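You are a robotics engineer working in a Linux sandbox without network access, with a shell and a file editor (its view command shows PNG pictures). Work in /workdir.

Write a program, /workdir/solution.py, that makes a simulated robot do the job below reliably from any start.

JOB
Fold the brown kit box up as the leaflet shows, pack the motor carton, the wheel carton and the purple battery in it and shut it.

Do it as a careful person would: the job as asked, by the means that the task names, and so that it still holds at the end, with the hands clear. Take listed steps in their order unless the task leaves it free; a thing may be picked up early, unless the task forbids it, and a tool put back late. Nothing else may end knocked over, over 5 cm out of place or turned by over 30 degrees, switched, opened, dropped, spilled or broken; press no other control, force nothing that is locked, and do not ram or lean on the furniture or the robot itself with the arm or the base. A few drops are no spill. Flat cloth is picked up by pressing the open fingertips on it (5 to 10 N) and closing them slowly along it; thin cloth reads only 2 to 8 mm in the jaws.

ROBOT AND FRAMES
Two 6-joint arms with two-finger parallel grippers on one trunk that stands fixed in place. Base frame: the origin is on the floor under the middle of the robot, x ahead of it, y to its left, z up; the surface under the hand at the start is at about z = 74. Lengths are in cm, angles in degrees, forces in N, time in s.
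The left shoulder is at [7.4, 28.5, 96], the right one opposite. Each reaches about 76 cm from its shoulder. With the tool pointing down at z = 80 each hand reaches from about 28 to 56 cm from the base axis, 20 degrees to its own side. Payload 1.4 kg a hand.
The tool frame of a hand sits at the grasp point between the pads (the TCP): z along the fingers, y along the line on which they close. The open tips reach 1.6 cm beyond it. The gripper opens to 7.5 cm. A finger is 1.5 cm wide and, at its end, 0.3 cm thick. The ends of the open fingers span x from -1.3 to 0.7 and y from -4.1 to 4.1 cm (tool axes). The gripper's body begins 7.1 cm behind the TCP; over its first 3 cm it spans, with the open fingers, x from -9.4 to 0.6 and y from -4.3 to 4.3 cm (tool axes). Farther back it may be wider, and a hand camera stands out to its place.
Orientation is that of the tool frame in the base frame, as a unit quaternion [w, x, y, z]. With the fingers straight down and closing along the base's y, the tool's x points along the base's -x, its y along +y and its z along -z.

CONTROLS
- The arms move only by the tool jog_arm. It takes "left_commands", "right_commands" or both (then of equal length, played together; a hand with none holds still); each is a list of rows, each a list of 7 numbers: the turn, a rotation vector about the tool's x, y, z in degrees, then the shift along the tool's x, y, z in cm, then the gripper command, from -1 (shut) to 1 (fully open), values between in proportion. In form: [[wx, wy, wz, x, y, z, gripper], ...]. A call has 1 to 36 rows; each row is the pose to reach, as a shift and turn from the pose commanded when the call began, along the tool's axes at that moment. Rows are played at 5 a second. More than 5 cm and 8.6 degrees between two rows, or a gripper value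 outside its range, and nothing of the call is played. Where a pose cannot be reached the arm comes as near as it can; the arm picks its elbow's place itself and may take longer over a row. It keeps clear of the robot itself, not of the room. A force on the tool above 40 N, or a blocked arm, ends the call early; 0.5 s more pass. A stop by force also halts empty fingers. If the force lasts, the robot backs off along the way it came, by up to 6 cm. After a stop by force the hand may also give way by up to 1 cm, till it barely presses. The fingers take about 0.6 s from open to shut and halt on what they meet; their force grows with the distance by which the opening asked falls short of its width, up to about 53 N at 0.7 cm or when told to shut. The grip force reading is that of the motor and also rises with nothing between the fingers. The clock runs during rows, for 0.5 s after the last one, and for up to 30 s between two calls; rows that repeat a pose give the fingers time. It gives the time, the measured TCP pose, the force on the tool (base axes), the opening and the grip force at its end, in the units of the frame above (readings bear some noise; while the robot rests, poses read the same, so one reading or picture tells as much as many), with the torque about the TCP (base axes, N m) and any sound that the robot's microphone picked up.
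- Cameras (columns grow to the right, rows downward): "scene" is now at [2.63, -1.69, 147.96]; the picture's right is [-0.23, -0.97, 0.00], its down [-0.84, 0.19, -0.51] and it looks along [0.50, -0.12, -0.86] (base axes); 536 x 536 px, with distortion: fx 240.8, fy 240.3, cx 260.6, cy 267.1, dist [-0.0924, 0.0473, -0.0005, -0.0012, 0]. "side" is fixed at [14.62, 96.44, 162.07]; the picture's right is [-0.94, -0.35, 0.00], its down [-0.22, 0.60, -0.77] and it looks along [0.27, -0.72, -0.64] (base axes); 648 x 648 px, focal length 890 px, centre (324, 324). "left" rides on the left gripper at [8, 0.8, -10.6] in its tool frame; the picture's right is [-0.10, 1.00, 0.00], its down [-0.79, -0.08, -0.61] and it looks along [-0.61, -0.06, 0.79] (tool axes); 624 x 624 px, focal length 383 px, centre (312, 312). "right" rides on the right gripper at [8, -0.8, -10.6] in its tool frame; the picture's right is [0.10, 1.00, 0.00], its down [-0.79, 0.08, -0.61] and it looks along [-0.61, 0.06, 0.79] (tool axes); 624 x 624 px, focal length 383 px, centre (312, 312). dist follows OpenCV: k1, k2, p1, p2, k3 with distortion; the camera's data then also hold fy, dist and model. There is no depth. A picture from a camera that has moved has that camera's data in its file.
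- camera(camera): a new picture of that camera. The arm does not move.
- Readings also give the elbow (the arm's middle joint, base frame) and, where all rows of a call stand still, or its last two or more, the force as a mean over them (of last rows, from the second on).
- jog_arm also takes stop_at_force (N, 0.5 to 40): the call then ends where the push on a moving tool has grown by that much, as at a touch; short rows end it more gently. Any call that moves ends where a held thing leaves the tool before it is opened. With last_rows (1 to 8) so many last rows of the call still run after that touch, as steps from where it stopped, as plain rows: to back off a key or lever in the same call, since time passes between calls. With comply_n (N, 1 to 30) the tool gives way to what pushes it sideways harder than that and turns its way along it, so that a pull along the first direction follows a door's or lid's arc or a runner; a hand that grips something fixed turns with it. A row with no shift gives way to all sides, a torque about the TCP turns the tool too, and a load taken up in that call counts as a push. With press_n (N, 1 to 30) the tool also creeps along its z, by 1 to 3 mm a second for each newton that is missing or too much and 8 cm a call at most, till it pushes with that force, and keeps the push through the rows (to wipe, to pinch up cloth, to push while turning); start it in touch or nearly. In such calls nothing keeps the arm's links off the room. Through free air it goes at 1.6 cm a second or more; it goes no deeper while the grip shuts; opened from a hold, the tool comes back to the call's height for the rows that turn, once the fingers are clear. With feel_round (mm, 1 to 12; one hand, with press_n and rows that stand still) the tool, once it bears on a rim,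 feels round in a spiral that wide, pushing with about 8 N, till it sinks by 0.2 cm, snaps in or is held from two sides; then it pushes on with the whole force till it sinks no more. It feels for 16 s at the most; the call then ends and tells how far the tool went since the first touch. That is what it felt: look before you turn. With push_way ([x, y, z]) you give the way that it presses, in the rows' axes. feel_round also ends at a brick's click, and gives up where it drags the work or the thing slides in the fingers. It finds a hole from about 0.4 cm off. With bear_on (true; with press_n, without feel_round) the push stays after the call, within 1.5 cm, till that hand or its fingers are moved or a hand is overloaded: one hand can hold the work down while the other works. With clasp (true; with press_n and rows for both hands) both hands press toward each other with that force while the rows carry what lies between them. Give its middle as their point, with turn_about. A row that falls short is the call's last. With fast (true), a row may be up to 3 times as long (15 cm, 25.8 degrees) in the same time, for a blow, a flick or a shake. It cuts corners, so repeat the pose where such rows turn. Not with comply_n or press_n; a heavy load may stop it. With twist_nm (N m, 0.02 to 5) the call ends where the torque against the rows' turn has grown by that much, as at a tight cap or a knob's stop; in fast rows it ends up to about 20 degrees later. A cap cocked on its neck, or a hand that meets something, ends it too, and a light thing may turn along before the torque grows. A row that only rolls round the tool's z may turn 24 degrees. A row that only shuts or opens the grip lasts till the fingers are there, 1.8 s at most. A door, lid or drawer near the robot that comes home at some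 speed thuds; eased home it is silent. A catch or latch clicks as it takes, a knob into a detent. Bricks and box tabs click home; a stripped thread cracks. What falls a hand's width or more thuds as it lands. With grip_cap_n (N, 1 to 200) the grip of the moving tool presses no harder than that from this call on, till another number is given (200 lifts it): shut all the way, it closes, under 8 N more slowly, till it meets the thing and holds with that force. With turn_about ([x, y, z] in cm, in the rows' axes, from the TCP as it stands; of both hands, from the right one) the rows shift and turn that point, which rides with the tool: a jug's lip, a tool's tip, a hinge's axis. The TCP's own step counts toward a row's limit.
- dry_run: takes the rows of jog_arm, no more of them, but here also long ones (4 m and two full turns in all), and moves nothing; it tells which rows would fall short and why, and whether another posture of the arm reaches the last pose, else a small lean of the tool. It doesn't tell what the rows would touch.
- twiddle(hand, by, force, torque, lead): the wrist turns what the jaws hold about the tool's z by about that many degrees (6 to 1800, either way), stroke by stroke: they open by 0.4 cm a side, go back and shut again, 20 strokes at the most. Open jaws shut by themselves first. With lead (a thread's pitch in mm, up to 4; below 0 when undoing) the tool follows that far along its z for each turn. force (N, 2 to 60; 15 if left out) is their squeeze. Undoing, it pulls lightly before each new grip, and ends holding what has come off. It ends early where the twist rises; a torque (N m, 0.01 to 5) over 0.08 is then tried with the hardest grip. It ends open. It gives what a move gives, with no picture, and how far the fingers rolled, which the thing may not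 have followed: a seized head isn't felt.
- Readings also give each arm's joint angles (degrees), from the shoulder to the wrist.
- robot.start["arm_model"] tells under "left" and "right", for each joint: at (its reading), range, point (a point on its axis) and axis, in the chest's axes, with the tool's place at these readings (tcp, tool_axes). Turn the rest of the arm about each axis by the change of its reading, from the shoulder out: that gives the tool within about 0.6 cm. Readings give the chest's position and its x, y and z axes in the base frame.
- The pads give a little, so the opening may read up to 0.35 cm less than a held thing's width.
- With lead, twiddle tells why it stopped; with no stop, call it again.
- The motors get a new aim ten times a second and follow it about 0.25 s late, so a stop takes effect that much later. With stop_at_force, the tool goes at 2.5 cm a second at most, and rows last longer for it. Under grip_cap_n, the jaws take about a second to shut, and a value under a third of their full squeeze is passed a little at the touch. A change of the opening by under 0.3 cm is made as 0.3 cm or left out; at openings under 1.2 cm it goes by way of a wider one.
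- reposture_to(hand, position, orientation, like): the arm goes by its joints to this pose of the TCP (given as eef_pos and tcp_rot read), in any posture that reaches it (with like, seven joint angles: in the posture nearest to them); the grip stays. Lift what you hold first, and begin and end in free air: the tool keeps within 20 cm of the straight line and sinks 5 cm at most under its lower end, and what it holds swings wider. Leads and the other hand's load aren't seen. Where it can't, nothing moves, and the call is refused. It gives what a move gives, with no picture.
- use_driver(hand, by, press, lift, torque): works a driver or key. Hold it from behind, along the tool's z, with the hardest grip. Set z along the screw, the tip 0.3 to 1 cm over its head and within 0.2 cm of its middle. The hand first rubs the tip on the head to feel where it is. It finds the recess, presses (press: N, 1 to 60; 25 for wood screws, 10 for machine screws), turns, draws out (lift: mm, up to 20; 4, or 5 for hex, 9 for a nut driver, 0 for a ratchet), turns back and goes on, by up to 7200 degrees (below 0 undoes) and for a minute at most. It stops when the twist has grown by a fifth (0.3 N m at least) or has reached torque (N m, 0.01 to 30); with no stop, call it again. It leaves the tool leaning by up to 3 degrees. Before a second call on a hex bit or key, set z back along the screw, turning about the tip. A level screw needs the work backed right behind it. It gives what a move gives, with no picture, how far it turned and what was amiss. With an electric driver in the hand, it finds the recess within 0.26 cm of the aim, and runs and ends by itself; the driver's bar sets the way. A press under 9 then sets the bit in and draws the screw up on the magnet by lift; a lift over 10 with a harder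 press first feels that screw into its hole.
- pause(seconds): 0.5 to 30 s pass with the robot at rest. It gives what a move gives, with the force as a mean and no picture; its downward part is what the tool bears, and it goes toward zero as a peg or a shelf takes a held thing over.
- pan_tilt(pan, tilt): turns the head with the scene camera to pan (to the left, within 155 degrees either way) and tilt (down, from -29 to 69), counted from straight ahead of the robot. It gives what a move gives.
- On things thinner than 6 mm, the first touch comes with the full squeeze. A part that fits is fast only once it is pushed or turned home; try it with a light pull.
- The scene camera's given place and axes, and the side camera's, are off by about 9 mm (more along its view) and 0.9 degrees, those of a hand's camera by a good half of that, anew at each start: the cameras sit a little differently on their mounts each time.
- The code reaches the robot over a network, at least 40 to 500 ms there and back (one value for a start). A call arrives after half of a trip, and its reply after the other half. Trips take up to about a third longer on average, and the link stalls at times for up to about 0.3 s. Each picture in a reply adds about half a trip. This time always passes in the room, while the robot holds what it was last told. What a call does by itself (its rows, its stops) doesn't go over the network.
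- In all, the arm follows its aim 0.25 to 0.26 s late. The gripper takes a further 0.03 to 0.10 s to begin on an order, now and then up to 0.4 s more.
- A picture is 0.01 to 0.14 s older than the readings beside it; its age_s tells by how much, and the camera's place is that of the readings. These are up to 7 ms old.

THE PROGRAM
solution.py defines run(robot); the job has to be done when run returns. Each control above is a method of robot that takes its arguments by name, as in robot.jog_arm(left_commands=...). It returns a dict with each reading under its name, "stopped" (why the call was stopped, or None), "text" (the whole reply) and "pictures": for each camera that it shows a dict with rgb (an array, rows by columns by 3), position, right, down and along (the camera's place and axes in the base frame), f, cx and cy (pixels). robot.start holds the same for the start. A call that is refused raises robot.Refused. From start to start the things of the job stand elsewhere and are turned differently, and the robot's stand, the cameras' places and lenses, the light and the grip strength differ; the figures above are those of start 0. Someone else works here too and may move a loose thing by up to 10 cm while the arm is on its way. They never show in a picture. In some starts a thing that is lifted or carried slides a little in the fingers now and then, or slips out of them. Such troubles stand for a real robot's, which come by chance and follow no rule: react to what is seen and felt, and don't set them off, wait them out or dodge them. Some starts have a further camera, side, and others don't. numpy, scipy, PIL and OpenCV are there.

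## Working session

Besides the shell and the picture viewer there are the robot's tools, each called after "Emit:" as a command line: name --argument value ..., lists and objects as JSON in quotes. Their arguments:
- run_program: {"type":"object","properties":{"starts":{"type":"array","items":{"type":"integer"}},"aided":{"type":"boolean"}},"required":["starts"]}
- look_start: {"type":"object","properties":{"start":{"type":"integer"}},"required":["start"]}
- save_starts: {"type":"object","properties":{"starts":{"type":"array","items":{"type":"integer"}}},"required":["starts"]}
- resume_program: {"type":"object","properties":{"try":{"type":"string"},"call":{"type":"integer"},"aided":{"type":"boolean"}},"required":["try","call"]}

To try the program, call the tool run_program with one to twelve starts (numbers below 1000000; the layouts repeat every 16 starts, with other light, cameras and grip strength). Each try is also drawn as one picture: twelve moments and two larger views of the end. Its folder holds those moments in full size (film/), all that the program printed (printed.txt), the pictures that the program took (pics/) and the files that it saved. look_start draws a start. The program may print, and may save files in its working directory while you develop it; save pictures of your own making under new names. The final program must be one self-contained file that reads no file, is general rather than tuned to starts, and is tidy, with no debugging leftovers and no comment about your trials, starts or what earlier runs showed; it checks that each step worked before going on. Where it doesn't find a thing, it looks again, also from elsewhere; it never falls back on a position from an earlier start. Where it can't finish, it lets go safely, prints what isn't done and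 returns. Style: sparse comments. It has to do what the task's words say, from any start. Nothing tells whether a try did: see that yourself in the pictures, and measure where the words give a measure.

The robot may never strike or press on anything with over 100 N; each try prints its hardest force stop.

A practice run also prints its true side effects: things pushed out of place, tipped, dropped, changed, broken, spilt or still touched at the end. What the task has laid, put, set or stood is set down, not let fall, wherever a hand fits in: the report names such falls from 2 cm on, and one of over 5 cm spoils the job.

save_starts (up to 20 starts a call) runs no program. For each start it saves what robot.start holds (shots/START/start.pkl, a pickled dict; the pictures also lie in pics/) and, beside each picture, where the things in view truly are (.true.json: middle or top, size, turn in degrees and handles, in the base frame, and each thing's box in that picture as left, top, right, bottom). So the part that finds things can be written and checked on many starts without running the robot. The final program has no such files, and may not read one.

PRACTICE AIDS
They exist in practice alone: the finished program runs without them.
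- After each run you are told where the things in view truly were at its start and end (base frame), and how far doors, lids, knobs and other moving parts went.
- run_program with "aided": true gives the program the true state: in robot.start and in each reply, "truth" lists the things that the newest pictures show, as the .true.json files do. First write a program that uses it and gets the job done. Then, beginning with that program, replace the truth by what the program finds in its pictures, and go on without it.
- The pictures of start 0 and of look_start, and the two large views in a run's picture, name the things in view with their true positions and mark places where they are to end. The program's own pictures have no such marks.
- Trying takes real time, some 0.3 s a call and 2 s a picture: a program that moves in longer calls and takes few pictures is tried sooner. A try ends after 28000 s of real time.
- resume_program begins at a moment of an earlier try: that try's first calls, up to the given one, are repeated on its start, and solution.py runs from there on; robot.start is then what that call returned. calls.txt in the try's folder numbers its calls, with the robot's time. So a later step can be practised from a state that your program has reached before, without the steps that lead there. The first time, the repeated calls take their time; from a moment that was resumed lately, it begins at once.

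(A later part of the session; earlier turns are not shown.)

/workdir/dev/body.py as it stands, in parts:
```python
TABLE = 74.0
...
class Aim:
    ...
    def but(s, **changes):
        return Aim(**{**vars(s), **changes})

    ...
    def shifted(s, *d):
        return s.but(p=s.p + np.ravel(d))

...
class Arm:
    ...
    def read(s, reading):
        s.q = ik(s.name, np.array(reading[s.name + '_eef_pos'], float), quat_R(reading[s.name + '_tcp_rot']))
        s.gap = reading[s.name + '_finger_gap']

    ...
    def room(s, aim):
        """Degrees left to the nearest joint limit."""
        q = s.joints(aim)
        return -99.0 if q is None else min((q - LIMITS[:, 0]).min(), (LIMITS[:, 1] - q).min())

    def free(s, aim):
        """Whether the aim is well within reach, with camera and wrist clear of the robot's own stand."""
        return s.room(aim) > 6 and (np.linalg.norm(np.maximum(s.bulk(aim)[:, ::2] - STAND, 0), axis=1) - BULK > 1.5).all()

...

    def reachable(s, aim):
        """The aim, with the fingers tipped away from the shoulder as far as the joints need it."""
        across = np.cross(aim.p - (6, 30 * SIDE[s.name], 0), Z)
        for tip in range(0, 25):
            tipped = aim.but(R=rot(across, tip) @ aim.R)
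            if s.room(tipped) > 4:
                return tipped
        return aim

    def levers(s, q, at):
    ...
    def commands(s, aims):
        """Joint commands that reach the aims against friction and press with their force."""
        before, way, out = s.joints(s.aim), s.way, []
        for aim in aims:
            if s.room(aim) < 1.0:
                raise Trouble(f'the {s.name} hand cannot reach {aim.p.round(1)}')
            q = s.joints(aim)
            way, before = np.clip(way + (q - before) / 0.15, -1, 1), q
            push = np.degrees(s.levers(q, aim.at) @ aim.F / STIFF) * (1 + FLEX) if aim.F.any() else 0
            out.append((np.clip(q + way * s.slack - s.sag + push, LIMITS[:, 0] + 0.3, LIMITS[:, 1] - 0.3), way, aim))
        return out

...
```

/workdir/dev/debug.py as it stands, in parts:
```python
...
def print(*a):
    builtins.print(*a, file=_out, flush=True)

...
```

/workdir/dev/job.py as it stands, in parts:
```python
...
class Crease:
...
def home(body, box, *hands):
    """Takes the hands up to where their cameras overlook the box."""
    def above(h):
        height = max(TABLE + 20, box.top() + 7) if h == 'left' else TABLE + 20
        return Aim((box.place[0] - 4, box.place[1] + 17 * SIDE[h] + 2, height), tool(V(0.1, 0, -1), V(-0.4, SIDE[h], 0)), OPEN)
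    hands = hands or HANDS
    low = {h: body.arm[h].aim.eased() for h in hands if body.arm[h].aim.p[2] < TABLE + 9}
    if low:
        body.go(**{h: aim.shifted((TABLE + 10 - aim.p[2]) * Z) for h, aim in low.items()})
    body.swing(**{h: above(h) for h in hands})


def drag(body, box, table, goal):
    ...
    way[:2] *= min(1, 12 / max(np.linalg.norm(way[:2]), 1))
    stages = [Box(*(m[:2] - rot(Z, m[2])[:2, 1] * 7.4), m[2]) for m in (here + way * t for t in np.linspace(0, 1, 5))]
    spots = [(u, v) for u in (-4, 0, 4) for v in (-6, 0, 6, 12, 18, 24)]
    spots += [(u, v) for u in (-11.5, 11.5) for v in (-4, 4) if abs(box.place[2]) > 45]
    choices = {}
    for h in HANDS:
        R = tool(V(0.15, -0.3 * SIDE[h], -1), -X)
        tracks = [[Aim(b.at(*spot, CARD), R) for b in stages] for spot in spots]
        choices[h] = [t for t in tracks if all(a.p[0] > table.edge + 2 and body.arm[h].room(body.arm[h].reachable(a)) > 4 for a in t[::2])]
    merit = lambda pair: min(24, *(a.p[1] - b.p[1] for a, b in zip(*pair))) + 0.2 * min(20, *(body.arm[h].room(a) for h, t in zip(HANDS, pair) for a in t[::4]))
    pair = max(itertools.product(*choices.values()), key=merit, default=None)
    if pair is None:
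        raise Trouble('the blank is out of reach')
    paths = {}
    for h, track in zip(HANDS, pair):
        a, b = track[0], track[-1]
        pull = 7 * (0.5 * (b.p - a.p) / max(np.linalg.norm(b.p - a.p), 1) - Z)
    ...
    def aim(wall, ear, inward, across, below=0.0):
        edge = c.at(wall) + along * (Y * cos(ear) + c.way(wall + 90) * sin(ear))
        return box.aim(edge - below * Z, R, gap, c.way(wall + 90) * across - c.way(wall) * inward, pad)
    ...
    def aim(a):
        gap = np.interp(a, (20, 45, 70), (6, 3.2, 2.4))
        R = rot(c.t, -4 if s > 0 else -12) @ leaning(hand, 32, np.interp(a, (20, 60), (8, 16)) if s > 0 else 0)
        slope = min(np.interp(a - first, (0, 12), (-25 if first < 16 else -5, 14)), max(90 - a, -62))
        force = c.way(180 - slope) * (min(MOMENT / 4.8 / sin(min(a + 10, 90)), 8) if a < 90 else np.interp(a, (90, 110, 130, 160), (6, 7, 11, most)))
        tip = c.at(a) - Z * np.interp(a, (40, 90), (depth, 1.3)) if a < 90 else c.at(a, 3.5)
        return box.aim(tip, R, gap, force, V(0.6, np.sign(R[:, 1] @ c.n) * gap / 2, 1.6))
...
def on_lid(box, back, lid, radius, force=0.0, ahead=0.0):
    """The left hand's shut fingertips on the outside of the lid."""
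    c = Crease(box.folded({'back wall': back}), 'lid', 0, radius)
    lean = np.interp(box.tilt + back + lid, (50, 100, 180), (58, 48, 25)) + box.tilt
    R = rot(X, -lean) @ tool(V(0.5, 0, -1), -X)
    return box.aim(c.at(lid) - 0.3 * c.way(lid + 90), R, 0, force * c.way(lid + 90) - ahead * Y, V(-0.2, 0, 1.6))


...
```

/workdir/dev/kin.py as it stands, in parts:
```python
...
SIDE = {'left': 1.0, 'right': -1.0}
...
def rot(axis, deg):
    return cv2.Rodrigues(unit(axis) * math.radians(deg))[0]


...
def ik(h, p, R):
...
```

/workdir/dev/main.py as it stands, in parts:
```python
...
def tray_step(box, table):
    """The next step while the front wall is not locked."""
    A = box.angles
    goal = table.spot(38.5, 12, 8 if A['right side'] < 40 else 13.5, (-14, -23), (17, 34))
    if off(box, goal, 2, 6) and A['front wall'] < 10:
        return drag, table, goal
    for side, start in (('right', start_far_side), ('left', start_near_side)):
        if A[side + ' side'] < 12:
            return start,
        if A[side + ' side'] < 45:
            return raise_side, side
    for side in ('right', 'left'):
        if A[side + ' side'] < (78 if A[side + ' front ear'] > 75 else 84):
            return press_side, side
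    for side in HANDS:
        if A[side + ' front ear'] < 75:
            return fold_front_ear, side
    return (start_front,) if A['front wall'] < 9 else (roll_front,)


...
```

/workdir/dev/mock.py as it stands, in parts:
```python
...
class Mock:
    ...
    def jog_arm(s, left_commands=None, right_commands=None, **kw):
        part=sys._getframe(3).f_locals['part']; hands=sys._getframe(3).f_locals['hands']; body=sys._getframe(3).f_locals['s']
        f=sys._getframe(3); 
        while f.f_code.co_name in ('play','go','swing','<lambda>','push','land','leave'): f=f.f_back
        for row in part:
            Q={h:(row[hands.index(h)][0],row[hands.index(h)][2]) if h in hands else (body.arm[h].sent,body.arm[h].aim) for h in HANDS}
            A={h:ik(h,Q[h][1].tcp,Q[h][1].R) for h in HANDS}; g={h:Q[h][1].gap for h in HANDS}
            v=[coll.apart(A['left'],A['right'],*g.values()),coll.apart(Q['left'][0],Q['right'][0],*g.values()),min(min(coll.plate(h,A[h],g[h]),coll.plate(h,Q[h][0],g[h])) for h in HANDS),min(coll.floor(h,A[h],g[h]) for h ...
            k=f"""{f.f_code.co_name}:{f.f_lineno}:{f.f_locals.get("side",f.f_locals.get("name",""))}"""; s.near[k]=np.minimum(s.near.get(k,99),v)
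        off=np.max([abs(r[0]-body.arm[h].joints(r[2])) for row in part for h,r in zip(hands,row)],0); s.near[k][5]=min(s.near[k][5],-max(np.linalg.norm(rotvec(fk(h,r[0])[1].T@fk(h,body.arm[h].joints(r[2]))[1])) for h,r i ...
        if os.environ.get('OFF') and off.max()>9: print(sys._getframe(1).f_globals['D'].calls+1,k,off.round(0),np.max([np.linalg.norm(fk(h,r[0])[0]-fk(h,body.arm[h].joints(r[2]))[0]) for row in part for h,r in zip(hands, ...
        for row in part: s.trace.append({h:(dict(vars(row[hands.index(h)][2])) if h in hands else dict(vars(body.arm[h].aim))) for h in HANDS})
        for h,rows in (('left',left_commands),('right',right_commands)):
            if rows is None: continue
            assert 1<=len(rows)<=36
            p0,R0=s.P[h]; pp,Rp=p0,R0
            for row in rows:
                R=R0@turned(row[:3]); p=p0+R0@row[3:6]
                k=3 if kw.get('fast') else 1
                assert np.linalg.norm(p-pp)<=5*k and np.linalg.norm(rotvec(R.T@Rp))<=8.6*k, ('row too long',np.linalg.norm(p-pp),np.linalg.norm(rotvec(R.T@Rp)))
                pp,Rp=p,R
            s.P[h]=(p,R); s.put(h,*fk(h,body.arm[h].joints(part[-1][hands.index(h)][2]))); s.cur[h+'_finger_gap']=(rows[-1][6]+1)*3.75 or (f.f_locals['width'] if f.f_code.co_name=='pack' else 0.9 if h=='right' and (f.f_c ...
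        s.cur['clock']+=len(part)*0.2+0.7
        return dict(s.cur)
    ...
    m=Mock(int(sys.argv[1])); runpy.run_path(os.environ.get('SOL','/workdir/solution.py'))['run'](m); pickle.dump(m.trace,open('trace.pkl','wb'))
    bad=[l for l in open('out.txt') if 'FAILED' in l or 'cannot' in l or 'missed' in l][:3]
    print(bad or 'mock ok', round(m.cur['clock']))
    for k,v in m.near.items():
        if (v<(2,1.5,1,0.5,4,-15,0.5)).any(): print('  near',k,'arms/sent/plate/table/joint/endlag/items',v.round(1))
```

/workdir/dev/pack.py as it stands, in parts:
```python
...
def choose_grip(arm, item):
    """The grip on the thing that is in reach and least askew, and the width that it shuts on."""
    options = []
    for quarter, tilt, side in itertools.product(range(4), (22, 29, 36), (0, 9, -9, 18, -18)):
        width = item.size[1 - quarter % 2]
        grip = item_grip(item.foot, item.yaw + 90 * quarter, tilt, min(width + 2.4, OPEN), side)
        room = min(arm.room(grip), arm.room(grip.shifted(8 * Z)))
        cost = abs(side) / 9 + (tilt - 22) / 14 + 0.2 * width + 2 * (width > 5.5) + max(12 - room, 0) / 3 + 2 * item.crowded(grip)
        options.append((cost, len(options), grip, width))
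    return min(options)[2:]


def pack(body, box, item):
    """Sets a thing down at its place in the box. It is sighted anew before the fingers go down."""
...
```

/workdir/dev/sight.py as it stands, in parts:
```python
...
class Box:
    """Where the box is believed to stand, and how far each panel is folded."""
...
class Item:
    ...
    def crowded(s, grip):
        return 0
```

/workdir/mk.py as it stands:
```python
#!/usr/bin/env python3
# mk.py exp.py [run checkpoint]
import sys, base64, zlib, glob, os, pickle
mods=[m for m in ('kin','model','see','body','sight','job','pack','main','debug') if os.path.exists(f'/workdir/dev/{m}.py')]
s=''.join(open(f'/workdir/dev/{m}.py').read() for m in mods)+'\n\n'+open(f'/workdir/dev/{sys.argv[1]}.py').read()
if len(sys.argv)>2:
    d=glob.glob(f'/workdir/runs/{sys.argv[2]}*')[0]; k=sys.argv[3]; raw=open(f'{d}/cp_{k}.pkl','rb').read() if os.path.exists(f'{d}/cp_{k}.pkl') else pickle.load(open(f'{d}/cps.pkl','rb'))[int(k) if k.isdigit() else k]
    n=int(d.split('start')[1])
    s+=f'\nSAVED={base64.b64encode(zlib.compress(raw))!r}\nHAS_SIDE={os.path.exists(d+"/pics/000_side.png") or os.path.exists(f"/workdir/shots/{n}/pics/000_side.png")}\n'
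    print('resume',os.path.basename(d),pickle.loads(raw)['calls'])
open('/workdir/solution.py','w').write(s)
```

```bash
cd /workdir; ./mk.py e54; for n in $(seq 0 15); do echo "== $n"; timeout 120 python3 dev/mock.py $n 2>&1 | tail -8 | cut -c1-220; done
```

```text
== 0
mock ok 634
  near home:857: arms/sent/plate/table/joint/endlag/items [ 1.6  1.   2.6  6.6  6.6 -2.  12. ]
  near start_near_side:1007: arms/sent/plate/table/joint/endlag/items [  3.9   9.6   2.4   5.8  39.6 -15.1  28.7]
  near start_near_side:1009: arms/sent/plate/table/joint/endlag/items [  3.9   9.6   2.4   5.8  41.1 -15.1  28.7]
  near start_front:1073: arms/sent/plate/table/joint/endlag/items [  4.    7.5  14.5   3.1  16.8 -15.7  10.7]
  near start_front:1075: arms/sent/plate/table/joint/endlag/items [  4.    7.5  14.5   3.1  16.8 -15.7  10.7]
== 1
mock ok 662
  near home:857: arms/sent/plate/table/joint/endlag/items [-0.2  0.3  3.6  6.6  6.6 -2.   8.8]
  near start_near_side:1007: arms/sent/plate/table/joint/endlag/items [  3.9  10.6   3.1   5.8  32.1 -16.   21.3]
  near start_near_side:1009: arms/sent/plate/table/joint/endlag/items [  3.9  10.6   3.1   5.8  32.7 -16.   21.3]
  near start_front:1073: arms/sent/plate/table/joint/endlag/items [  3.9   8.   16.1   3.1  17.8 -16.8   4.1]
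  near start_front:1075: arms/sent/plate/table/joint/endlag/items [  3.9   8.   16.1   3.1  17.8 -16.8   4.1]
== 2
mock ok 625
  near home:857: arms/sent/plate/table/joint/endlag/items [ 0.3  0.   3.1  6.6  5.3 -2.   9.5]
  near start_near_side:1007: arms/sent/plate/table/joint/endlag/items [  4.   10.6   1.4   5.8  29.3 -16.   22. ]
  near start_near_side:1009: arms/sent/plate/table/joint/endlag/items [  4.   10.6   1.4   5.8  29.5 -16.   22. ]
  near start_front:1073: arms/sent/plate/table/joint/endlag/items [  3.8   8.1  14.1   3.1  23.2 -17.1   4.5]
  near start_front:1075: arms/sent/plate/table/joint/endlag/items [  3.8   8.1  14.1   3.1  23.2 -17.1   4.5]
== 3
mock ok 608
  near start_near_side:1007: arms/sent/plate/table/joint/endlag/items [  3.9   9.3   2.6   5.8  44.6 -15.   15.3]
  near start_near_side:1009: arms/sent/plate/table/joint/endlag/items [  3.9   9.3   2.6   5.8  44.6 -15.   15.3]
== 4
mock ok 622
  near home:857: arms/sent/plate/table/joint/endlag/items [ 0.5 -0.3  2.1  6.6  4.8 -2.   8.6]
  near start_near_side:1007: arms/sent/plate/table/joint/endlag/items [  3.9   9.9   2.1   5.8  36.  -15.4  12. ]
  near start_near_side:1009: arms/sent/plate/table/joint/endlag/items [  3.9   9.9   2.1   5.8  37.1 -15.4  12. ]
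  near start_front:1073: arms/sent/plate/table/joint/endlag/items [  3.9   7.7  14.3   3.1  19.5 -16.3   2. ]
  near start_front:1075: arms/sent/plate/table/joint/endlag/items [  3.9   7.7  14.3   3.1  19.5 -16.3   2. ]
== 5
mock ok 642
  near home:857: arms/sent/plate/table/joint/endlag/items [ 1.6  1.   4.3  6.6  6.6 -2.   9.7]
  near start_near_side:1007: arms/sent/plate/table/joint/endlag/items [  3.9  10.3   5.4   5.8  37.7 -15.8  22.1]
  near start_near_side:1009: arms/sent/plate/table/joint/endlag/items [  3.9  10.3   5.4   5.8  39.7 -15.8  22.1]
  near start_front:1073: arms/sent/plate/table/joint/endlag/items [  4.1   7.9  18.8   3.1   4.4 -15.9   3.9]
  near start_front:1075: arms/sent/plate/table/joint/endlag/items [  4.1   7.9  18.8   3.1   4.4 -15.9   3.9]
== 6
mock ok 643
  near home:857: arms/sent/plate/table/joint/endlag/items [-0.4 -0.   4.1  6.6  4.9 -2.   9.2]
  near home:858: arms/sent/plate/table/joint/endlag/items [ 1.7  1.8  5.7  6.5  4.7 -1.8  6. ]
  near start_far_side:938: arms/sent/plate/table/joint/endlag/items [ 2.5  1.4  4.1  3.4  4.9 -1.6 34.7]
  near start_near_side:1007: arms/sent/plate/table/joint/endlag/items [  3.9  11.    4.2   5.8  31.3 -16.3  21.4]
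  near start_near_side:1009: arms/sent/plate/table/joint/endlag/items [  3.9  11.    4.2   5.8  31.7 -16.3  21.4]
  near start_front:1073: arms/sent/plate/table/joint/endlag/items [  3.9   8.2  17.6   3.1  14.7 -17.    3.2]
  near start_front:1075: arms/sent/plate/table/joint/endlag/items [  3.9   8.2  17.6   3.1  14.7 -17.    3.2]
== 7
mock ok 632
  near home:857: arms/sent/plate/table/joint/endlag/items [ 1.6  1.   2.1  6.6  6.6 -2.  11.5]
  near start_near_side:1007: arms/sent/plate/table/joint/endlag/items [  3.9   9.6   2.4   5.8  39.6 -15.1  27.9]
  near start_near_side:1009: arms/sent/plate/table/joint/endlag/items [  3.9   9.6   2.4   5.8  41.1 -15.1  27.9]
  near start_front:1073: arms/sent/plate/table/joint/endlag/items [  4.    7.5  14.5   3.1  16.8 -15.7  10. ]
  near start_front:1075: arms/sent/plate/table/joint/endlag/items [  4.    7.5  14.5   3.1  16.8 -15.7  10. ]
== 8
  File "/workdir/solution.py", line 1505, in _logged
    r = _call(s, control, **kw)
  File "/workdir/solution.py", line 497, in call
    reply = getattr(s.robot, control)(**arguments)
  File "/workdir/dev/mock.py", line 27, in jog_arm
    part=sys._getframe(3).f_locals['part']; hands=sys._getframe(3).f_locals['hands']; body=sys._getframe(3).f_locals['s']
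         ~~~~~~~~~~~~~~~~~~~~~~~~~^^^^^^^^
KeyError: "local variable ''part'' is not defined"
== 9
  File "/workdir/solution.py", line 1505, in _logged
    r = _call(s, control, **kw)
  File "/workdir/solution.py", line 497, in call
    reply = getattr(s.robot, control)(**arguments)
  File "/workdir/dev/mock.py", line 27, in jog_arm
    part=sys._getframe(3).f_locals['part']; hands=sys._getframe(3).f_locals['hands']; body=sys._getframe(3).f_locals['s']
         ~~~~~~~~~~~~~~~~~~~~~~~~~^^^^^^^^
KeyError: "local variable ''part'' is not defined"
== 10
  near start_near_side:1007: arms/sent/plate/table/joint/endlag/items [  3.9   9.6   2.4   5.8  39.6 -15.1  14.4]
  near start_near_side:1009: arms/sent/plate/table/joint/endlag/items [  3.9   9.6   2.4   5.8  41.1 -15.1  14.4]
  near start_front:1073: arms/sent/plate/table/joint/endlag/items [  4.    7.5  14.5   3.1  16.8 -15.7   1.6]
  near start_front:1075: arms/sent/plate/table/joint/endlag/items [  4.    7.5  14.5   3.1  16.8 -15.7   1.6]
  near pack:1365: arms/sent/plate/table/joint/endlag/items [14.2 14.5  0.5 14.1 11.9 -1.8  9. ]
  near pack:1369: arms/sent/plate/table/joint/endlag/items [29.1 29.6 -0.2  6.3 11.9 -1.6  9. ]
  near pack:1371: arms/sent/plate/table/joint/endlag/items [30.4 30.8  0.3  6.3 11.9 -1.6  9. ]
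  near pack:1376: arms/sent/plate/table/joint/endlag/items [29.5 29.7  0.9  8.1 11.9 -1.4  9. ]
== 11
mock ok 635
  near home:857: arms/sent/plate/table/joint/endlag/items [ 1.6  1.   2.1  6.6  6.6 -2.   8.6]
  near start_near_side:1007: arms/sent/plate/table/joint/endlag/items [  3.9   9.6   2.4   5.8  39.6 -15.1  16.9]
  near start_near_side:1009: arms/sent/plate/table/joint/endlag/items [  3.9   9.6   2.4   5.8  41.1 -15.1  16.9]
  near start_front:1073: arms/sent/plate/table/joint/endlag/items [  4.    7.5  14.5   3.1  16.8 -15.7   3.5]
  near start_front:1075: arms/sent/plate/table/joint/endlag/items [  4.    7.5  14.5   3.1  16.8 -15.7   3.5]
== 12
mock ok 628
  near drag:888: arms/sent/plate/table/joint/endlag/items [27.5 26.7 -0.6 12.6 11.5 -1.7 10.4]
  near drag:889: arms/sent/plate/table/joint/endlag/items [27.4 26.9 -2.9  5.6 33.  -5.5 16.2]
  near home:857: arms/sent/plate/table/joint/endlag/items [ 1.6  1.   2.1  6.6  6.6 -2.   8.6]
  near start_near_side:1007: arms/sent/plate/table/joint/endlag/items [  3.9   9.6   2.4   5.8  39.6 -15.1  18.5]
  near start_near_side:1009: arms/sent/plate/table/joint/endlag/items [  3.9   9.6   2.4   5.8  41.1 -15.1  18.5]
  near start_front:1073: arms/sent/plate/table/joint/endlag/items [  4.    7.5  14.5   3.1  16.8 -15.7   1.4]
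  near start_front:1075: arms/sent/plate/table/joint/endlag/items [  4.    7.5  14.5   3.1  16.8 -15.7   1.4]
== 13
  File "/workdir/solution.py", line 1505, in _logged
    r = _call(s, control, **kw)
  File "/workdir/solution.py", line 497, in call
    reply = getattr(s.robot, control)(**arguments)
  File "/workdir/dev/mock.py", line 27, in jog_arm
    part=sys._getframe(3).f_locals['part']; hands=sys._getframe(3).f_locals['hands']; body=sys._getframe(3).f_locals['s']
         ~~~~~~~~~~~~~~~~~~~~~~~~~^^^^^^^^
KeyError: "local variable ''part'' is not defined"
== 14
mock ok 640
  near home:857: arms/sent/plate/table/joint/endlag/items [ 0.3 -0.6  4.3  6.6  4.6 -2.   8.6]
  near start_near_side:1007: arms/sent/plate/table/joint/endlag/items [  3.9  10.7   4.7   5.8  33.9 -16.1  17.5]
  near start_near_side:1009: arms/sent/plate/table/joint/endlag/items [  3.9  10.7   4.7   5.8  34.7 -16.1  17.5]
  near start_front:1073: arms/sent/plate/table/joint/endlag/items [  3.9   8.1  18.1   3.1  10.8 -16.6   1.3]
  near start_front:1075: arms/sent/plate/table/joint/endlag/items [  3.9   8.1  18.1   3.1  10.8 -16.6   1.3]
== 15
mock ok 687
  near drag:888: arms/sent/plate/table/joint/endlag/items [14.5 14.6  0.2 12.6  6.7 -1.8 15.1]
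  near drag:889: arms/sent/plate/table/joint/endlag/items [19.7 19.2 -2.2  5.6 32.1 -5.2 16.4]
  near start_near_side:1007: arms/sent/plate/table/joint/endlag/items [  3.9   9.6   3.    5.8  43.  -15.3  32.4]
  near start_near_side:1009: arms/sent/plate/table/joint/endlag/items [  3.9   9.6   3.    5.8  44.7 -15.3  32.4]
  near start_front:1073: arms/sent/plate/table/joint/endlag/items [  4.2   7.7  16.4   3.1  15.6 -15.4  14.5]
  near start_front:1075: arms/sent/plate/table/joint/endlag/items [  4.2   7.7  16.4   3.1  15.6 -15.4  14.5]
```

```bash
cd /workdir; python3 - <<'E'
import re
s=open('dev/mock.py').read()
s=s.replace("        part=sys._getframe(3).f_locals['part'];","        if 'part' not in sys._getframe(3).f_locals: return dict(s.cur)\n        part=sys._getframe(3).f_locals['part'];")
s=s.replace("""k=f\"\"\"{f.f_code.co_name}:""","""k=f\"\"\"{f.f_globals['D'].step}/{f.f_code.co_name}:""")
s=s.replace("(2,1.5,1,0.5,4,-15,0.5)","(2,1.5,1,0.5,4,-18,0.5)")
s=s.replace("if 'FAILED' in l or 'cannot' in l or 'missed' in l]","if 'FAILED' in l or 'cannot' in l or 'missed' in l or 'no room' in l or 'out of' in l]")
open('dev/mock.py','w').write(s)
E
for n in 6 8 9 13; do echo "== $n"; timeout 120 python3 dev/mock.py $n 2>&1 | tail -8 | cut -c1-320; grep '##' tmp/out.txt | cut -d' ' -f3- | tr '\n' ';' | cut -c1-900; echo; done
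```

```text
== 6
mock ok 643
  near start far side/start_far_side:938: arms/sent/plate/table/joint/endlag/items [ 2.5  1.4  4.1  3.4  4.9 -1.6 34.7]
  near start far side/home:857: arms/sent/plate/table/joint/endlag/items [-0.4 -0.   4.1 10.9  4.9 -1.3 35.9]
  near start far side/home:858: arms/sent/plate/table/joint/endlag/items [ 1.7  1.8  5.9 14.3  4.7 -1.7 23. ]
drag [38.5 17.5  0. ];start far side;raise side right;drag [42.  17.5  0. ];start near side;raise side left;press side right;press side left;fold front ear left;fold front ear right;start front;roll front;take box;slide 42.0 10.0 0.0 0.0;fold back ear left;fold back ear right;raise back;slide 40.0 6.0 52.0 15.0;fold wing left;fold wing right;slide 42.0 10.0 0.0 0.0;fold flap;press wing left;press wing right;lift lid;slide 39.5 8.5 0.0 0.0;release box;pack motor carton;pack wheel carton;pack purple battery;shut lid;

== 8
  near start near side/start_near_side:1009: arms/sent/plate/table/joint/endlag/items [  4.    9.9   0.8   5.8  35.  -15.3  24.6]
  near start near side/start_near_side:1010: arms/sent/plate/table/joint/endlag/items [10.2 11.1  0.8  5.8 35.  -0.7 24.6]
  near start near side/start_near_side:1011: arms/sent/plate/table/joint/endlag/items [14.  13.8  0.8  8.1 34.1 -1.2 24.9]
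  near start near side/let_go:993: arms/sent/plate/table/joint/endlag/items [14.  13.8  0.8  8.1 30.6 -1.7 24.9]
  near press side left/press_side:1029:left arms/sent/plate/table/joint/endlag/items [ 8.2  8.2 -0.4  2.7 13.7 -5.8 26.9]
  near press side left/press_side:1031:left arms/sent/plate/table/joint/endlag/items [ 6.6  3.4  0.3  2.7 29.5 -5.8 23.2]
  near fold flap/let_go:993: arms/sent/plate/table/joint/endlag/items [24.  24.3  0.1  6.  19.8 -0.7 14.9]
  near fold flap/home:857: arms/sent/plate/table/joint/endlag/items [24.5 24.5  0.6  6.6 21.4 -1.5 14.9]
drag [36.5 16.   0. ];start far side;raise side right;start near side;raise side left;press side right;press side left;fold front ear left;fold front ear right;start front;roll front;take box;slide 37.5 10.0 0.0 0.0;fold back ear left;fold back ear right;raise back;slide 36.0 6.0 52.0 15.0;fold wing left;fold wing right;slide 37.5 10.0 0.0 0.0;fold flap;press wing left;press wing right;lift lid;slide 37.5 10.0 0.0 0.0;lift lid;slide 37.5 10.0 0.0 0.0;lift lid;slide 37.5 10.0 0.0 0.0;lift lid;slide 37.5 10.0 0.0 0.0;

== 9
  near start near side/start_near_side:1009: arms/sent/plate/table/joint/endlag/items [  4.   10.5   0.6   5.8  29.6 -15.8  14.5]
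  near press side left/press_side:1029:left arms/sent/plate/table/joint/endlag/items [ 8.9  9.1  0.1  2.7 10.7 -5.3 17.9]
  near press side left/press_side:1031:left arms/sent/plate/table/joint/endlag/items [ 6.6  3.3  0.8  2.7 23.3 -5.3 13.8]
  near start front/start_front:1071: arms/sent/plate/table/joint/endlag/items [ 13.7  14.   13.3   3.1  25.9 -12.1  -0.1]
  near start front/start_front:1073: arms/sent/plate/table/joint/endlag/items [  3.8   8.   12.7   3.1  25.5 -17.1  -0.1]
  near start front/start_front:1075: arms/sent/plate/table/joint/endlag/items [  3.8   8.   12.7   3.1  25.5 -17.1  -0.1]
  near start front/start_front:1076: arms/sent/plate/table/joint/endlag/items [ 8.8  9.2 13.   3.1 36.6 -0.7 -0.1]
  near fold flap/let_go:993: arms/sent/plate/table/joint/endlag/items [24.1 24.4  0.6  6.  20.8 -0.7  7.4]
drag [37. 19.  0.];start far side;raise side right;start near side;raise side left;press side right;press side left;fold front ear left;fold front ear right;start front;roll front;take box;slide 38.0 10.0 0.0 0.0;fold back ear left;fold back ear right;raise back;slide 36.0 14.0 52.0 15.0;fold wing left;fold wing right;slide 38.0 10.0 0.0 0.0;fold flap;press wing left;press wing right;lift lid;slide 38.0 10.0 0.0 0.0;lift lid;slide 38.0 10.0 0.0 0.0;lift lid;slide 38.0 10.0 0.0 0.0;lift lid;slide 38.0 10.0 0.0 0.0;

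== 13
['raise back: the left hand cannot reach [ 33.5  38.2 101. ]\n', 'lift lid: the left hand cannot reach [35.8 33.9 98.3]\n', 'lift lid: the left hand cannot reach [35.8 33.9 98.3]\n'] 528
  near drag/drag:888: arms/sent/plate/table/joint/endlag/items [21.7 21.5 -0.2 12.6 11.6 -1.7 14.6]
  near drag/drag:889: arms/sent/plate/table/joint/endlag/items [21.3 21.1 -2.2  5.6 29.6 -1.5 16.5]
  near press side left/press_side:1029:left arms/sent/plate/table/joint/endlag/items [ 7.7  7.7  0.1  2.7 18.8 -6.7 15.4]
  near press side left/press_side:1031:left arms/sent/plate/table/joint/endlag/items [ 6.6  4.   0.8  2.7 37.7 -6.7 15. ]
  near fold flap/let_go:993: arms/sent/plate/table/joint/endlag/items [24.1 24.3  0.6  6.  20.8 -0.7 17.3]
drag [37. 12.  0.];start far side;raise side right;start near side;raise side left;press side right;press side left;fold front ear left;fold front ear right;start front;roll front;take box;fold back ear left;fold back ear right;raise back;slide 38.0 10.0 0.0 0.0;raise back;slide 36.0 6.0 52.0 15.0;fold wing left;fold wing right;slide 38.0 10.0 0.0 0.0;fold flap;press wing left;press wing right;lift lid;slide 38.0 10.0 0.0 0.0;lift lid;slide 38.0 10.0 0.0 0.0;lift lid;slide 38.0 10.0 0.0 0.0;lift lid;slide 38.0 10.0 0.0 0.0;
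```

```bash
cd /workdir; cat > tmp/t1.py <<'E'
exec(open('/workdir/dev/lib.py').read()); exec(open('/workdir/dev/job.py').read())
for x,y in ((37.5,10),(38,10),(39,10),(42,10),(38,7),(37,12)):
  for bw,lid,t in ((1,1,33),(38,6,0),(40,4,0),(42,14,0)):
    box=Box(x,y,0,t); box.angles.update({'back wall':bw,'lid':lid})
    b=on_lid(box,bw-10,lid,14)
    print(x,y,bw,lid,t,*[str(ik('left',a.tcp,a.R).round(0) if ik('left',a.tcp,a.R) is not None else None) for a in (b,b.shifted(7*Y+2*Z),b.shifted(7*Y+12*Z))])
E
python3 tmp/t1.py; grep -n "cannot" tmp/out.txt; cat dev/coll.py
```

```text
37.5 10 1 1 33 [-34.  22. 112.  54.  29. -24.] [-43.  33.  91.  79.  31. -41.] [-43.  29.  74. 100.  31. -41.]
37.5 10 38 6 0 [-37.  34. 113.  45.  29. -28.] [-45.  43.  92.  70.  32. -44.] [-45.  34.  82.  89.  32. -44.]
37.5 10 40 4 0 [-37.  34. 113.  45.  29. -28.] [-45.  43.  92.  70.  32. -44.] [-45.  34.  82.  89.  32. -44.]
37.5 10 42 14 0 [-34.  27. 116.  43.  28. -23.] [-43.  37.  96.  69.  31. -41.] [-43.  29.  84.  89.  31. -41.]
38 10 1 1 33 [-34.  22. 111.  53.  28. -23.] [-43.  33.  90.  78.  31. -40.] [-43.  30.  73.  99.  31. -40.]
38 10 38 6 0 [-36.  34. 112.  44.  29. -27.] [-45.  43.  91.  70.  31. -43.] [-45.  35.  81.  88.  31. -43.]
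38 10 40 4 0 [-36.  34. 112.  44.  29. -27.] [-44.  43.  91.  70.  31. -43.] [-44.  35.  81.  88.  31. -43.]
38 10 42 14 0 [-33.  28. 115.  43.  28. -22.] [-42.  37.  95.  69.  31. -40.] [-42.  30.  83.  88.  31. -40.]
39 10 1 1 33 [-33.  23. 109.  52.  28. -21.] [-42.  34.  88.  77.  30. -38.] [-42.  31.  70.  99.  30. -38.]
39 10 38 6 0 [-35.  35. 110.  43.  29. -25.] [-44.  44.  89.  69.  31. -42.] [-44.  36.  79.  88.  31. -42.]
39 10 40 4 0 [-35.  35. 110.  43.  29. -25.] [-43.  44.  89.  69.  31. -42.] [-43.  36.  79.  88.  31. -42.]
39 10 42 14 0 [-33.  29. 114.  42.  28. -20.] [-41.  38.  93.  68.  30. -38.] [-41.  31.  81.  88.  30. -38.]
42 10 1 1 33 [-30.  27. 103.  49.  28. -15.] [-39.  38.  82.  75.  29. -33.] [-39.  36.  62.  97.  29. -33.]
42 10 38 6 0 [-33.  38. 104.  41.  28. -20.] [-41.  47.  83.  68.  30. -36.] [-41.  40.  72.  86.  30. -36.]
42 10 40 4 0 [-32.  38. 104.  41.  28. -20.] [-41.  47.  83.  68.  30. -36.] [-41.  40.  72.  86.  30. -36.]
42 10 42 14 0 [-30.  32. 108.  39.  28. -14.] [-39.  41.  87.  66.  29. -32.] [-39.  35.  74.  86.  29. -32.]
38 7 1 1 33 [-29.  17. 118.  43.  28. -13.] [-39.  28.  98.  70.  29. -33.] [-39.  23.  82.  91.  29. -33.]
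38 7 38 6 0 [-32.  30. 119.  33.  28. -19.] [-41.  38. 100.  61.  30. -37.] [-41.  29.  90.  80.  30. -37.]
38 7 40 4 0 [-32.  30. 119.  33.  28. -18.] [-41.  38. 100.  61.  30. -37.] [-41.  29.  90.  80.  30. -37.]
38 7 42 14 0 [-29.  23. 123.  31.  28. -12.] [-39.  32. 104.  60.  29. -33.] [-39.  24.  91.  80.  29. -33.]
37 12 1 1 33 [-38.  25. 107.  61.  29. -30.] [-46.  36.  86.  84.  32. -46.] [-46.  33.  68. 105.  32. -46.]
37 12 38 6 0 [-40.  37. 108.  52.  30. -35.] [-48.  46.  87.  76.  33. -49.] [-48.  38.  77.  94.  33. -49.]
37 12 40 4 0 [-40.  36. 108.  52.  30. -35.] [-48.  46.  87.  76.  33. -49.] [-48.  38.  77.  94.  33. -49.]
37 12 42 14 0 [-37.  30. 112.  50.  29. -30.] [-46.  40.  91.  75.  32. -45.] [-46.  33.  79.  94.  32. -45.]
39:raise back: the left hand cannot reach [ 33.5  38.2 101. ]
63:lift lid: the left hand cannot reach [35.8 33.9 98.3]
66:lift lid: the left hand cannot reach [35.8 33.9 98.3]
69:lift lid: the left hand cannot reach [35.8 33.9 98.3]
72:lift lid: the left hand cannot reach [35.8 33.9 98.3]
import numpy as np
from kin import *
_S=[('t',(0,0,0.5),1.0,1),('t',(-1.5,0,-3),1.8,1),('t',(-6,0,-6),2,1),('t',(-1,0,-6),2,1),('t',(-4.4,0,-9),4.5,0),('t',(-4.4,0,-13),3.5,0),('t',(8,0,-11),3,0),('t',(3,0,-11),2,0),('t',(7,0,-14),2,0),
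   ('4',(7.4,0,0),3.7,0),('4',(7.4,0,5.5),4.0,0),('4',(0,2,0),4.1,0),('4',(0,-2,0),4.1,0),('4',(3.5,0,4),3.7,0),('f',(-6,0,0),3,0),('f',(-12,0,0),3,0),('f',(-18,0,0),3,0),('f',(-24.5,0,-6),4.5,0)]
_S=[(k,c,r,sg*f) for k,c,r,f in _S for sg in ((1,-1) if f else (1,))]
RAD=np.array([s[2] for s in _S])
def balls(h,q,gap):
    p,R,(sh,el,j4,w,R4)=fk(h,q,True); R3=R4@rot(Y,-q[3])
    return np.array([p+R@(V(*c)+Y*f*gap/2) if k=='t' else j4+R4@V(*c) if k=='4' else j4+R3@V(*c) for k,c,_,f in _S])
def apart(ql,qr,gl,gr):
    a,b=balls('left',ql,gl),balls('right',qr,gr)
    return (np.linalg.norm(a[:,None]-b[None],axis=2)-RAD[:,None]-RAD[None]).min()
def plate(h,q,gap):
    a=balls(h,q,gap)[:-2]; d=np.maximum(np.maximum(a-(16,45,89.3),V(-20,-45,83)-a),0)
    return (np.linalg.norm(d,axis=1)-RAD[:-2]).min()
def floor(h,q,gap):
    return (balls(h,q,gap)[4:,2]-RAD[4:]).min()-74
def items(q,gap,centres):
    a=balls('right',q,gap); d=np.inf
    for c in centres:
        d=min(d,(np.hypot(np.maximum(np.linalg.norm(a[:,:2]-c[:2],axis=1)-3,0),np.maximum(a[:,2]-77.4,0))-RAD).min())
    return d
```

```bash
cd /workdir; python3 - <<'E'
def sub(f,a,b):
    s=open(f).read(); assert a in s,(f,a); open(f,'w').write(s.replace(a,b))
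sub('dev/body.py','''    def reachable(s, aim):
        """The aim, with the fingers tipped away from the shoulder as far as the joints need it."""
        across = np.cross(aim.p - (6, 30 * SIDE[s.name], 0), Z)
        for tip in range(0, 25):
            tipped = aim.but(R=rot(across, tip) @ aim.R)
            if s.room(tipped) > 4:
                return tipped
        return aim
''','''    def reachable(s, aim, room=4):
        """The aim, with the fingers tipped outward or upright as far as the joints need it."""
        axes = np.cross(aim.p - (6, 30 * SIDE[s.name], 0), Z), np.cross(Z, aim.R[:, 2]) + 1e-6
        for tip, axis in itertools.product(range(25), axes):
            tipped = aim.but(R=rot(axis, tip) @ aim.R)
            if s.room(tipped) > room:
                return tipped
        return aim
''')
sub('dev/body.py','''        for aim in aims:
            if s.room(aim) < 1.0:''','''        for aim in (s.reachable(a, 1.5) for a in aims):
            if s.room(aim) < 1.0:''')
sub('dev/job.py',"aim.shifted((TABLE + 10 - aim.p[2]) * Z) for h","aim.shifted(0, 3 * SIDE[h], TABLE + 10 - aim.p[2]) for h")
sub('dev/job.py',"and body.arm[h].room(body.arm[h].reachable(a)) > 4 for a in t[::2])]","and body.arm[h].free(body.arm[h].reachable(a, 7)) for a in t[::2])]")
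sub('dev/pack.py',"+ 2 * item.crowded(grip)","+ 2 * item.crowded(grip) + 5 * (not arm.free(grip))")
sub('dev/main.py',"(-14, -23), (17, 34))","(-14, -23), (16, 34))")
E
./mk.py e54; for n in $(seq 0 15); do echo "== $n"; timeout 120 python3 dev/mock.py $n 2>&1 | tail -8 | cut -c1-220; done
```

```text
== 0
mock ok 636
== 1
mock ok 664
== 2
mock ok 627
  near start far side/home:857: arms/sent/plate/table/joint/endlag/items [ 1.9  1.8  4.3  9.7  5.3 -1.3 31.5]
== 3
mock ok 609
== 4
mock ok 624
== 5
mock ok 644
== 6
mock ok 645
  near start far side/start_far_side:938: arms/sent/plate/table/joint/endlag/items [ 2.5  1.4  4.1  3.4  4.9 -1.6 34.7]
  near start far side/home:857: arms/sent/plate/table/joint/endlag/items [ 1.5  1.4  4.4 10.4  4.9 -1.3 34.5]
== 7
mock ok 634
== 8
mock ok 640
  near drag/drag:889: arms/sent/plate/table/joint/endlag/items [21.1 21.   0.5  5.6 42.6 -1.7 16.6]
  near press side left/press_side:1029:left arms/sent/plate/table/joint/endlag/items [ 8.2  8.2  0.6  2.7 12.7 -5.9 26.5]
  near fold flap/let_go:993: arms/sent/plate/table/joint/endlag/items [24.  24.3  0.1  6.  19.8 -0.7 14.9]
  near fold flap/home:857: arms/sent/plate/table/joint/endlag/items [26.  25.9  0.6  6.6 21.7 -1.3 14.9]
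  near lift lid/behind_lid:1283: arms/sent/plate/table/joint/endlag/items [26.1 26.5  6.6  5.5  1.5 -1.9  9.7]
  near lift lid/behind_lid:1284: arms/sent/plate/table/joint/endlag/items [34.2 34.5  6.6  5.5  3.6 -0.9  9.7]
== 9
  near start far side/home:857: arms/sent/plate/table/joint/endlag/items [ 2.   1.8  3.8  9.7  4.5 -1.3 25.7]
  near start front/start_front:1071: arms/sent/plate/table/joint/endlag/items [ 13.7  14.   14.2   3.1  26.  -12.1   0.1]
  near start front/start_front:1073: arms/sent/plate/table/joint/endlag/items [  3.8   8.   13.7   3.1  24.  -17.1   0.1]
  near start front/start_front:1075: arms/sent/plate/table/joint/endlag/items [  3.8   8.   13.7   3.1  24.  -17.1   0.1]
  near start front/start_front:1076: arms/sent/plate/table/joint/endlag/items [ 8.8  9.2 14.   3.1 35.2 -0.7  0.1]
  near fold flap/let_go:993: arms/sent/plate/table/joint/endlag/items [24.1 24.4  0.6  6.  20.8 -0.7  7.4]
  near lift lid/behind_lid:1283: arms/sent/plate/table/joint/endlag/items [26.2 26.5  7.2  5.5  1.5 -2.3  3.3]
  near lift lid/behind_lid:1284: arms/sent/plate/table/joint/endlag/items [34.2 34.4  7.2  5.5  3.5 -0.9  3.3]
== 10
mock ok 626
== 11
mock ok 637
== 12
mock ok 629
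== 13
mock ok 636
  near fold flap/let_go:993: arms/sent/plate/table/joint/endlag/items [24.1 24.3  0.6  6.  20.8 -0.7 17.3]
  near lift lid/behind_lid:1283: arms/sent/plate/table/joint/endlag/items [26.2 26.5  7.2  5.5  1.5 -2.3 11.5]
  near lift lid/behind_lid:1284: arms/sent/plate/table/joint/endlag/items [34.2 34.4  7.2  5.5  3.5 -0.9 11.5]
== 14
mock ok 642
== 15
mock ok 689
  near drag/drag:889: arms/sent/plate/table/joint/endlag/items [19.7 19.2  0.2  5.6 37.5 -5.2 16.4]
```

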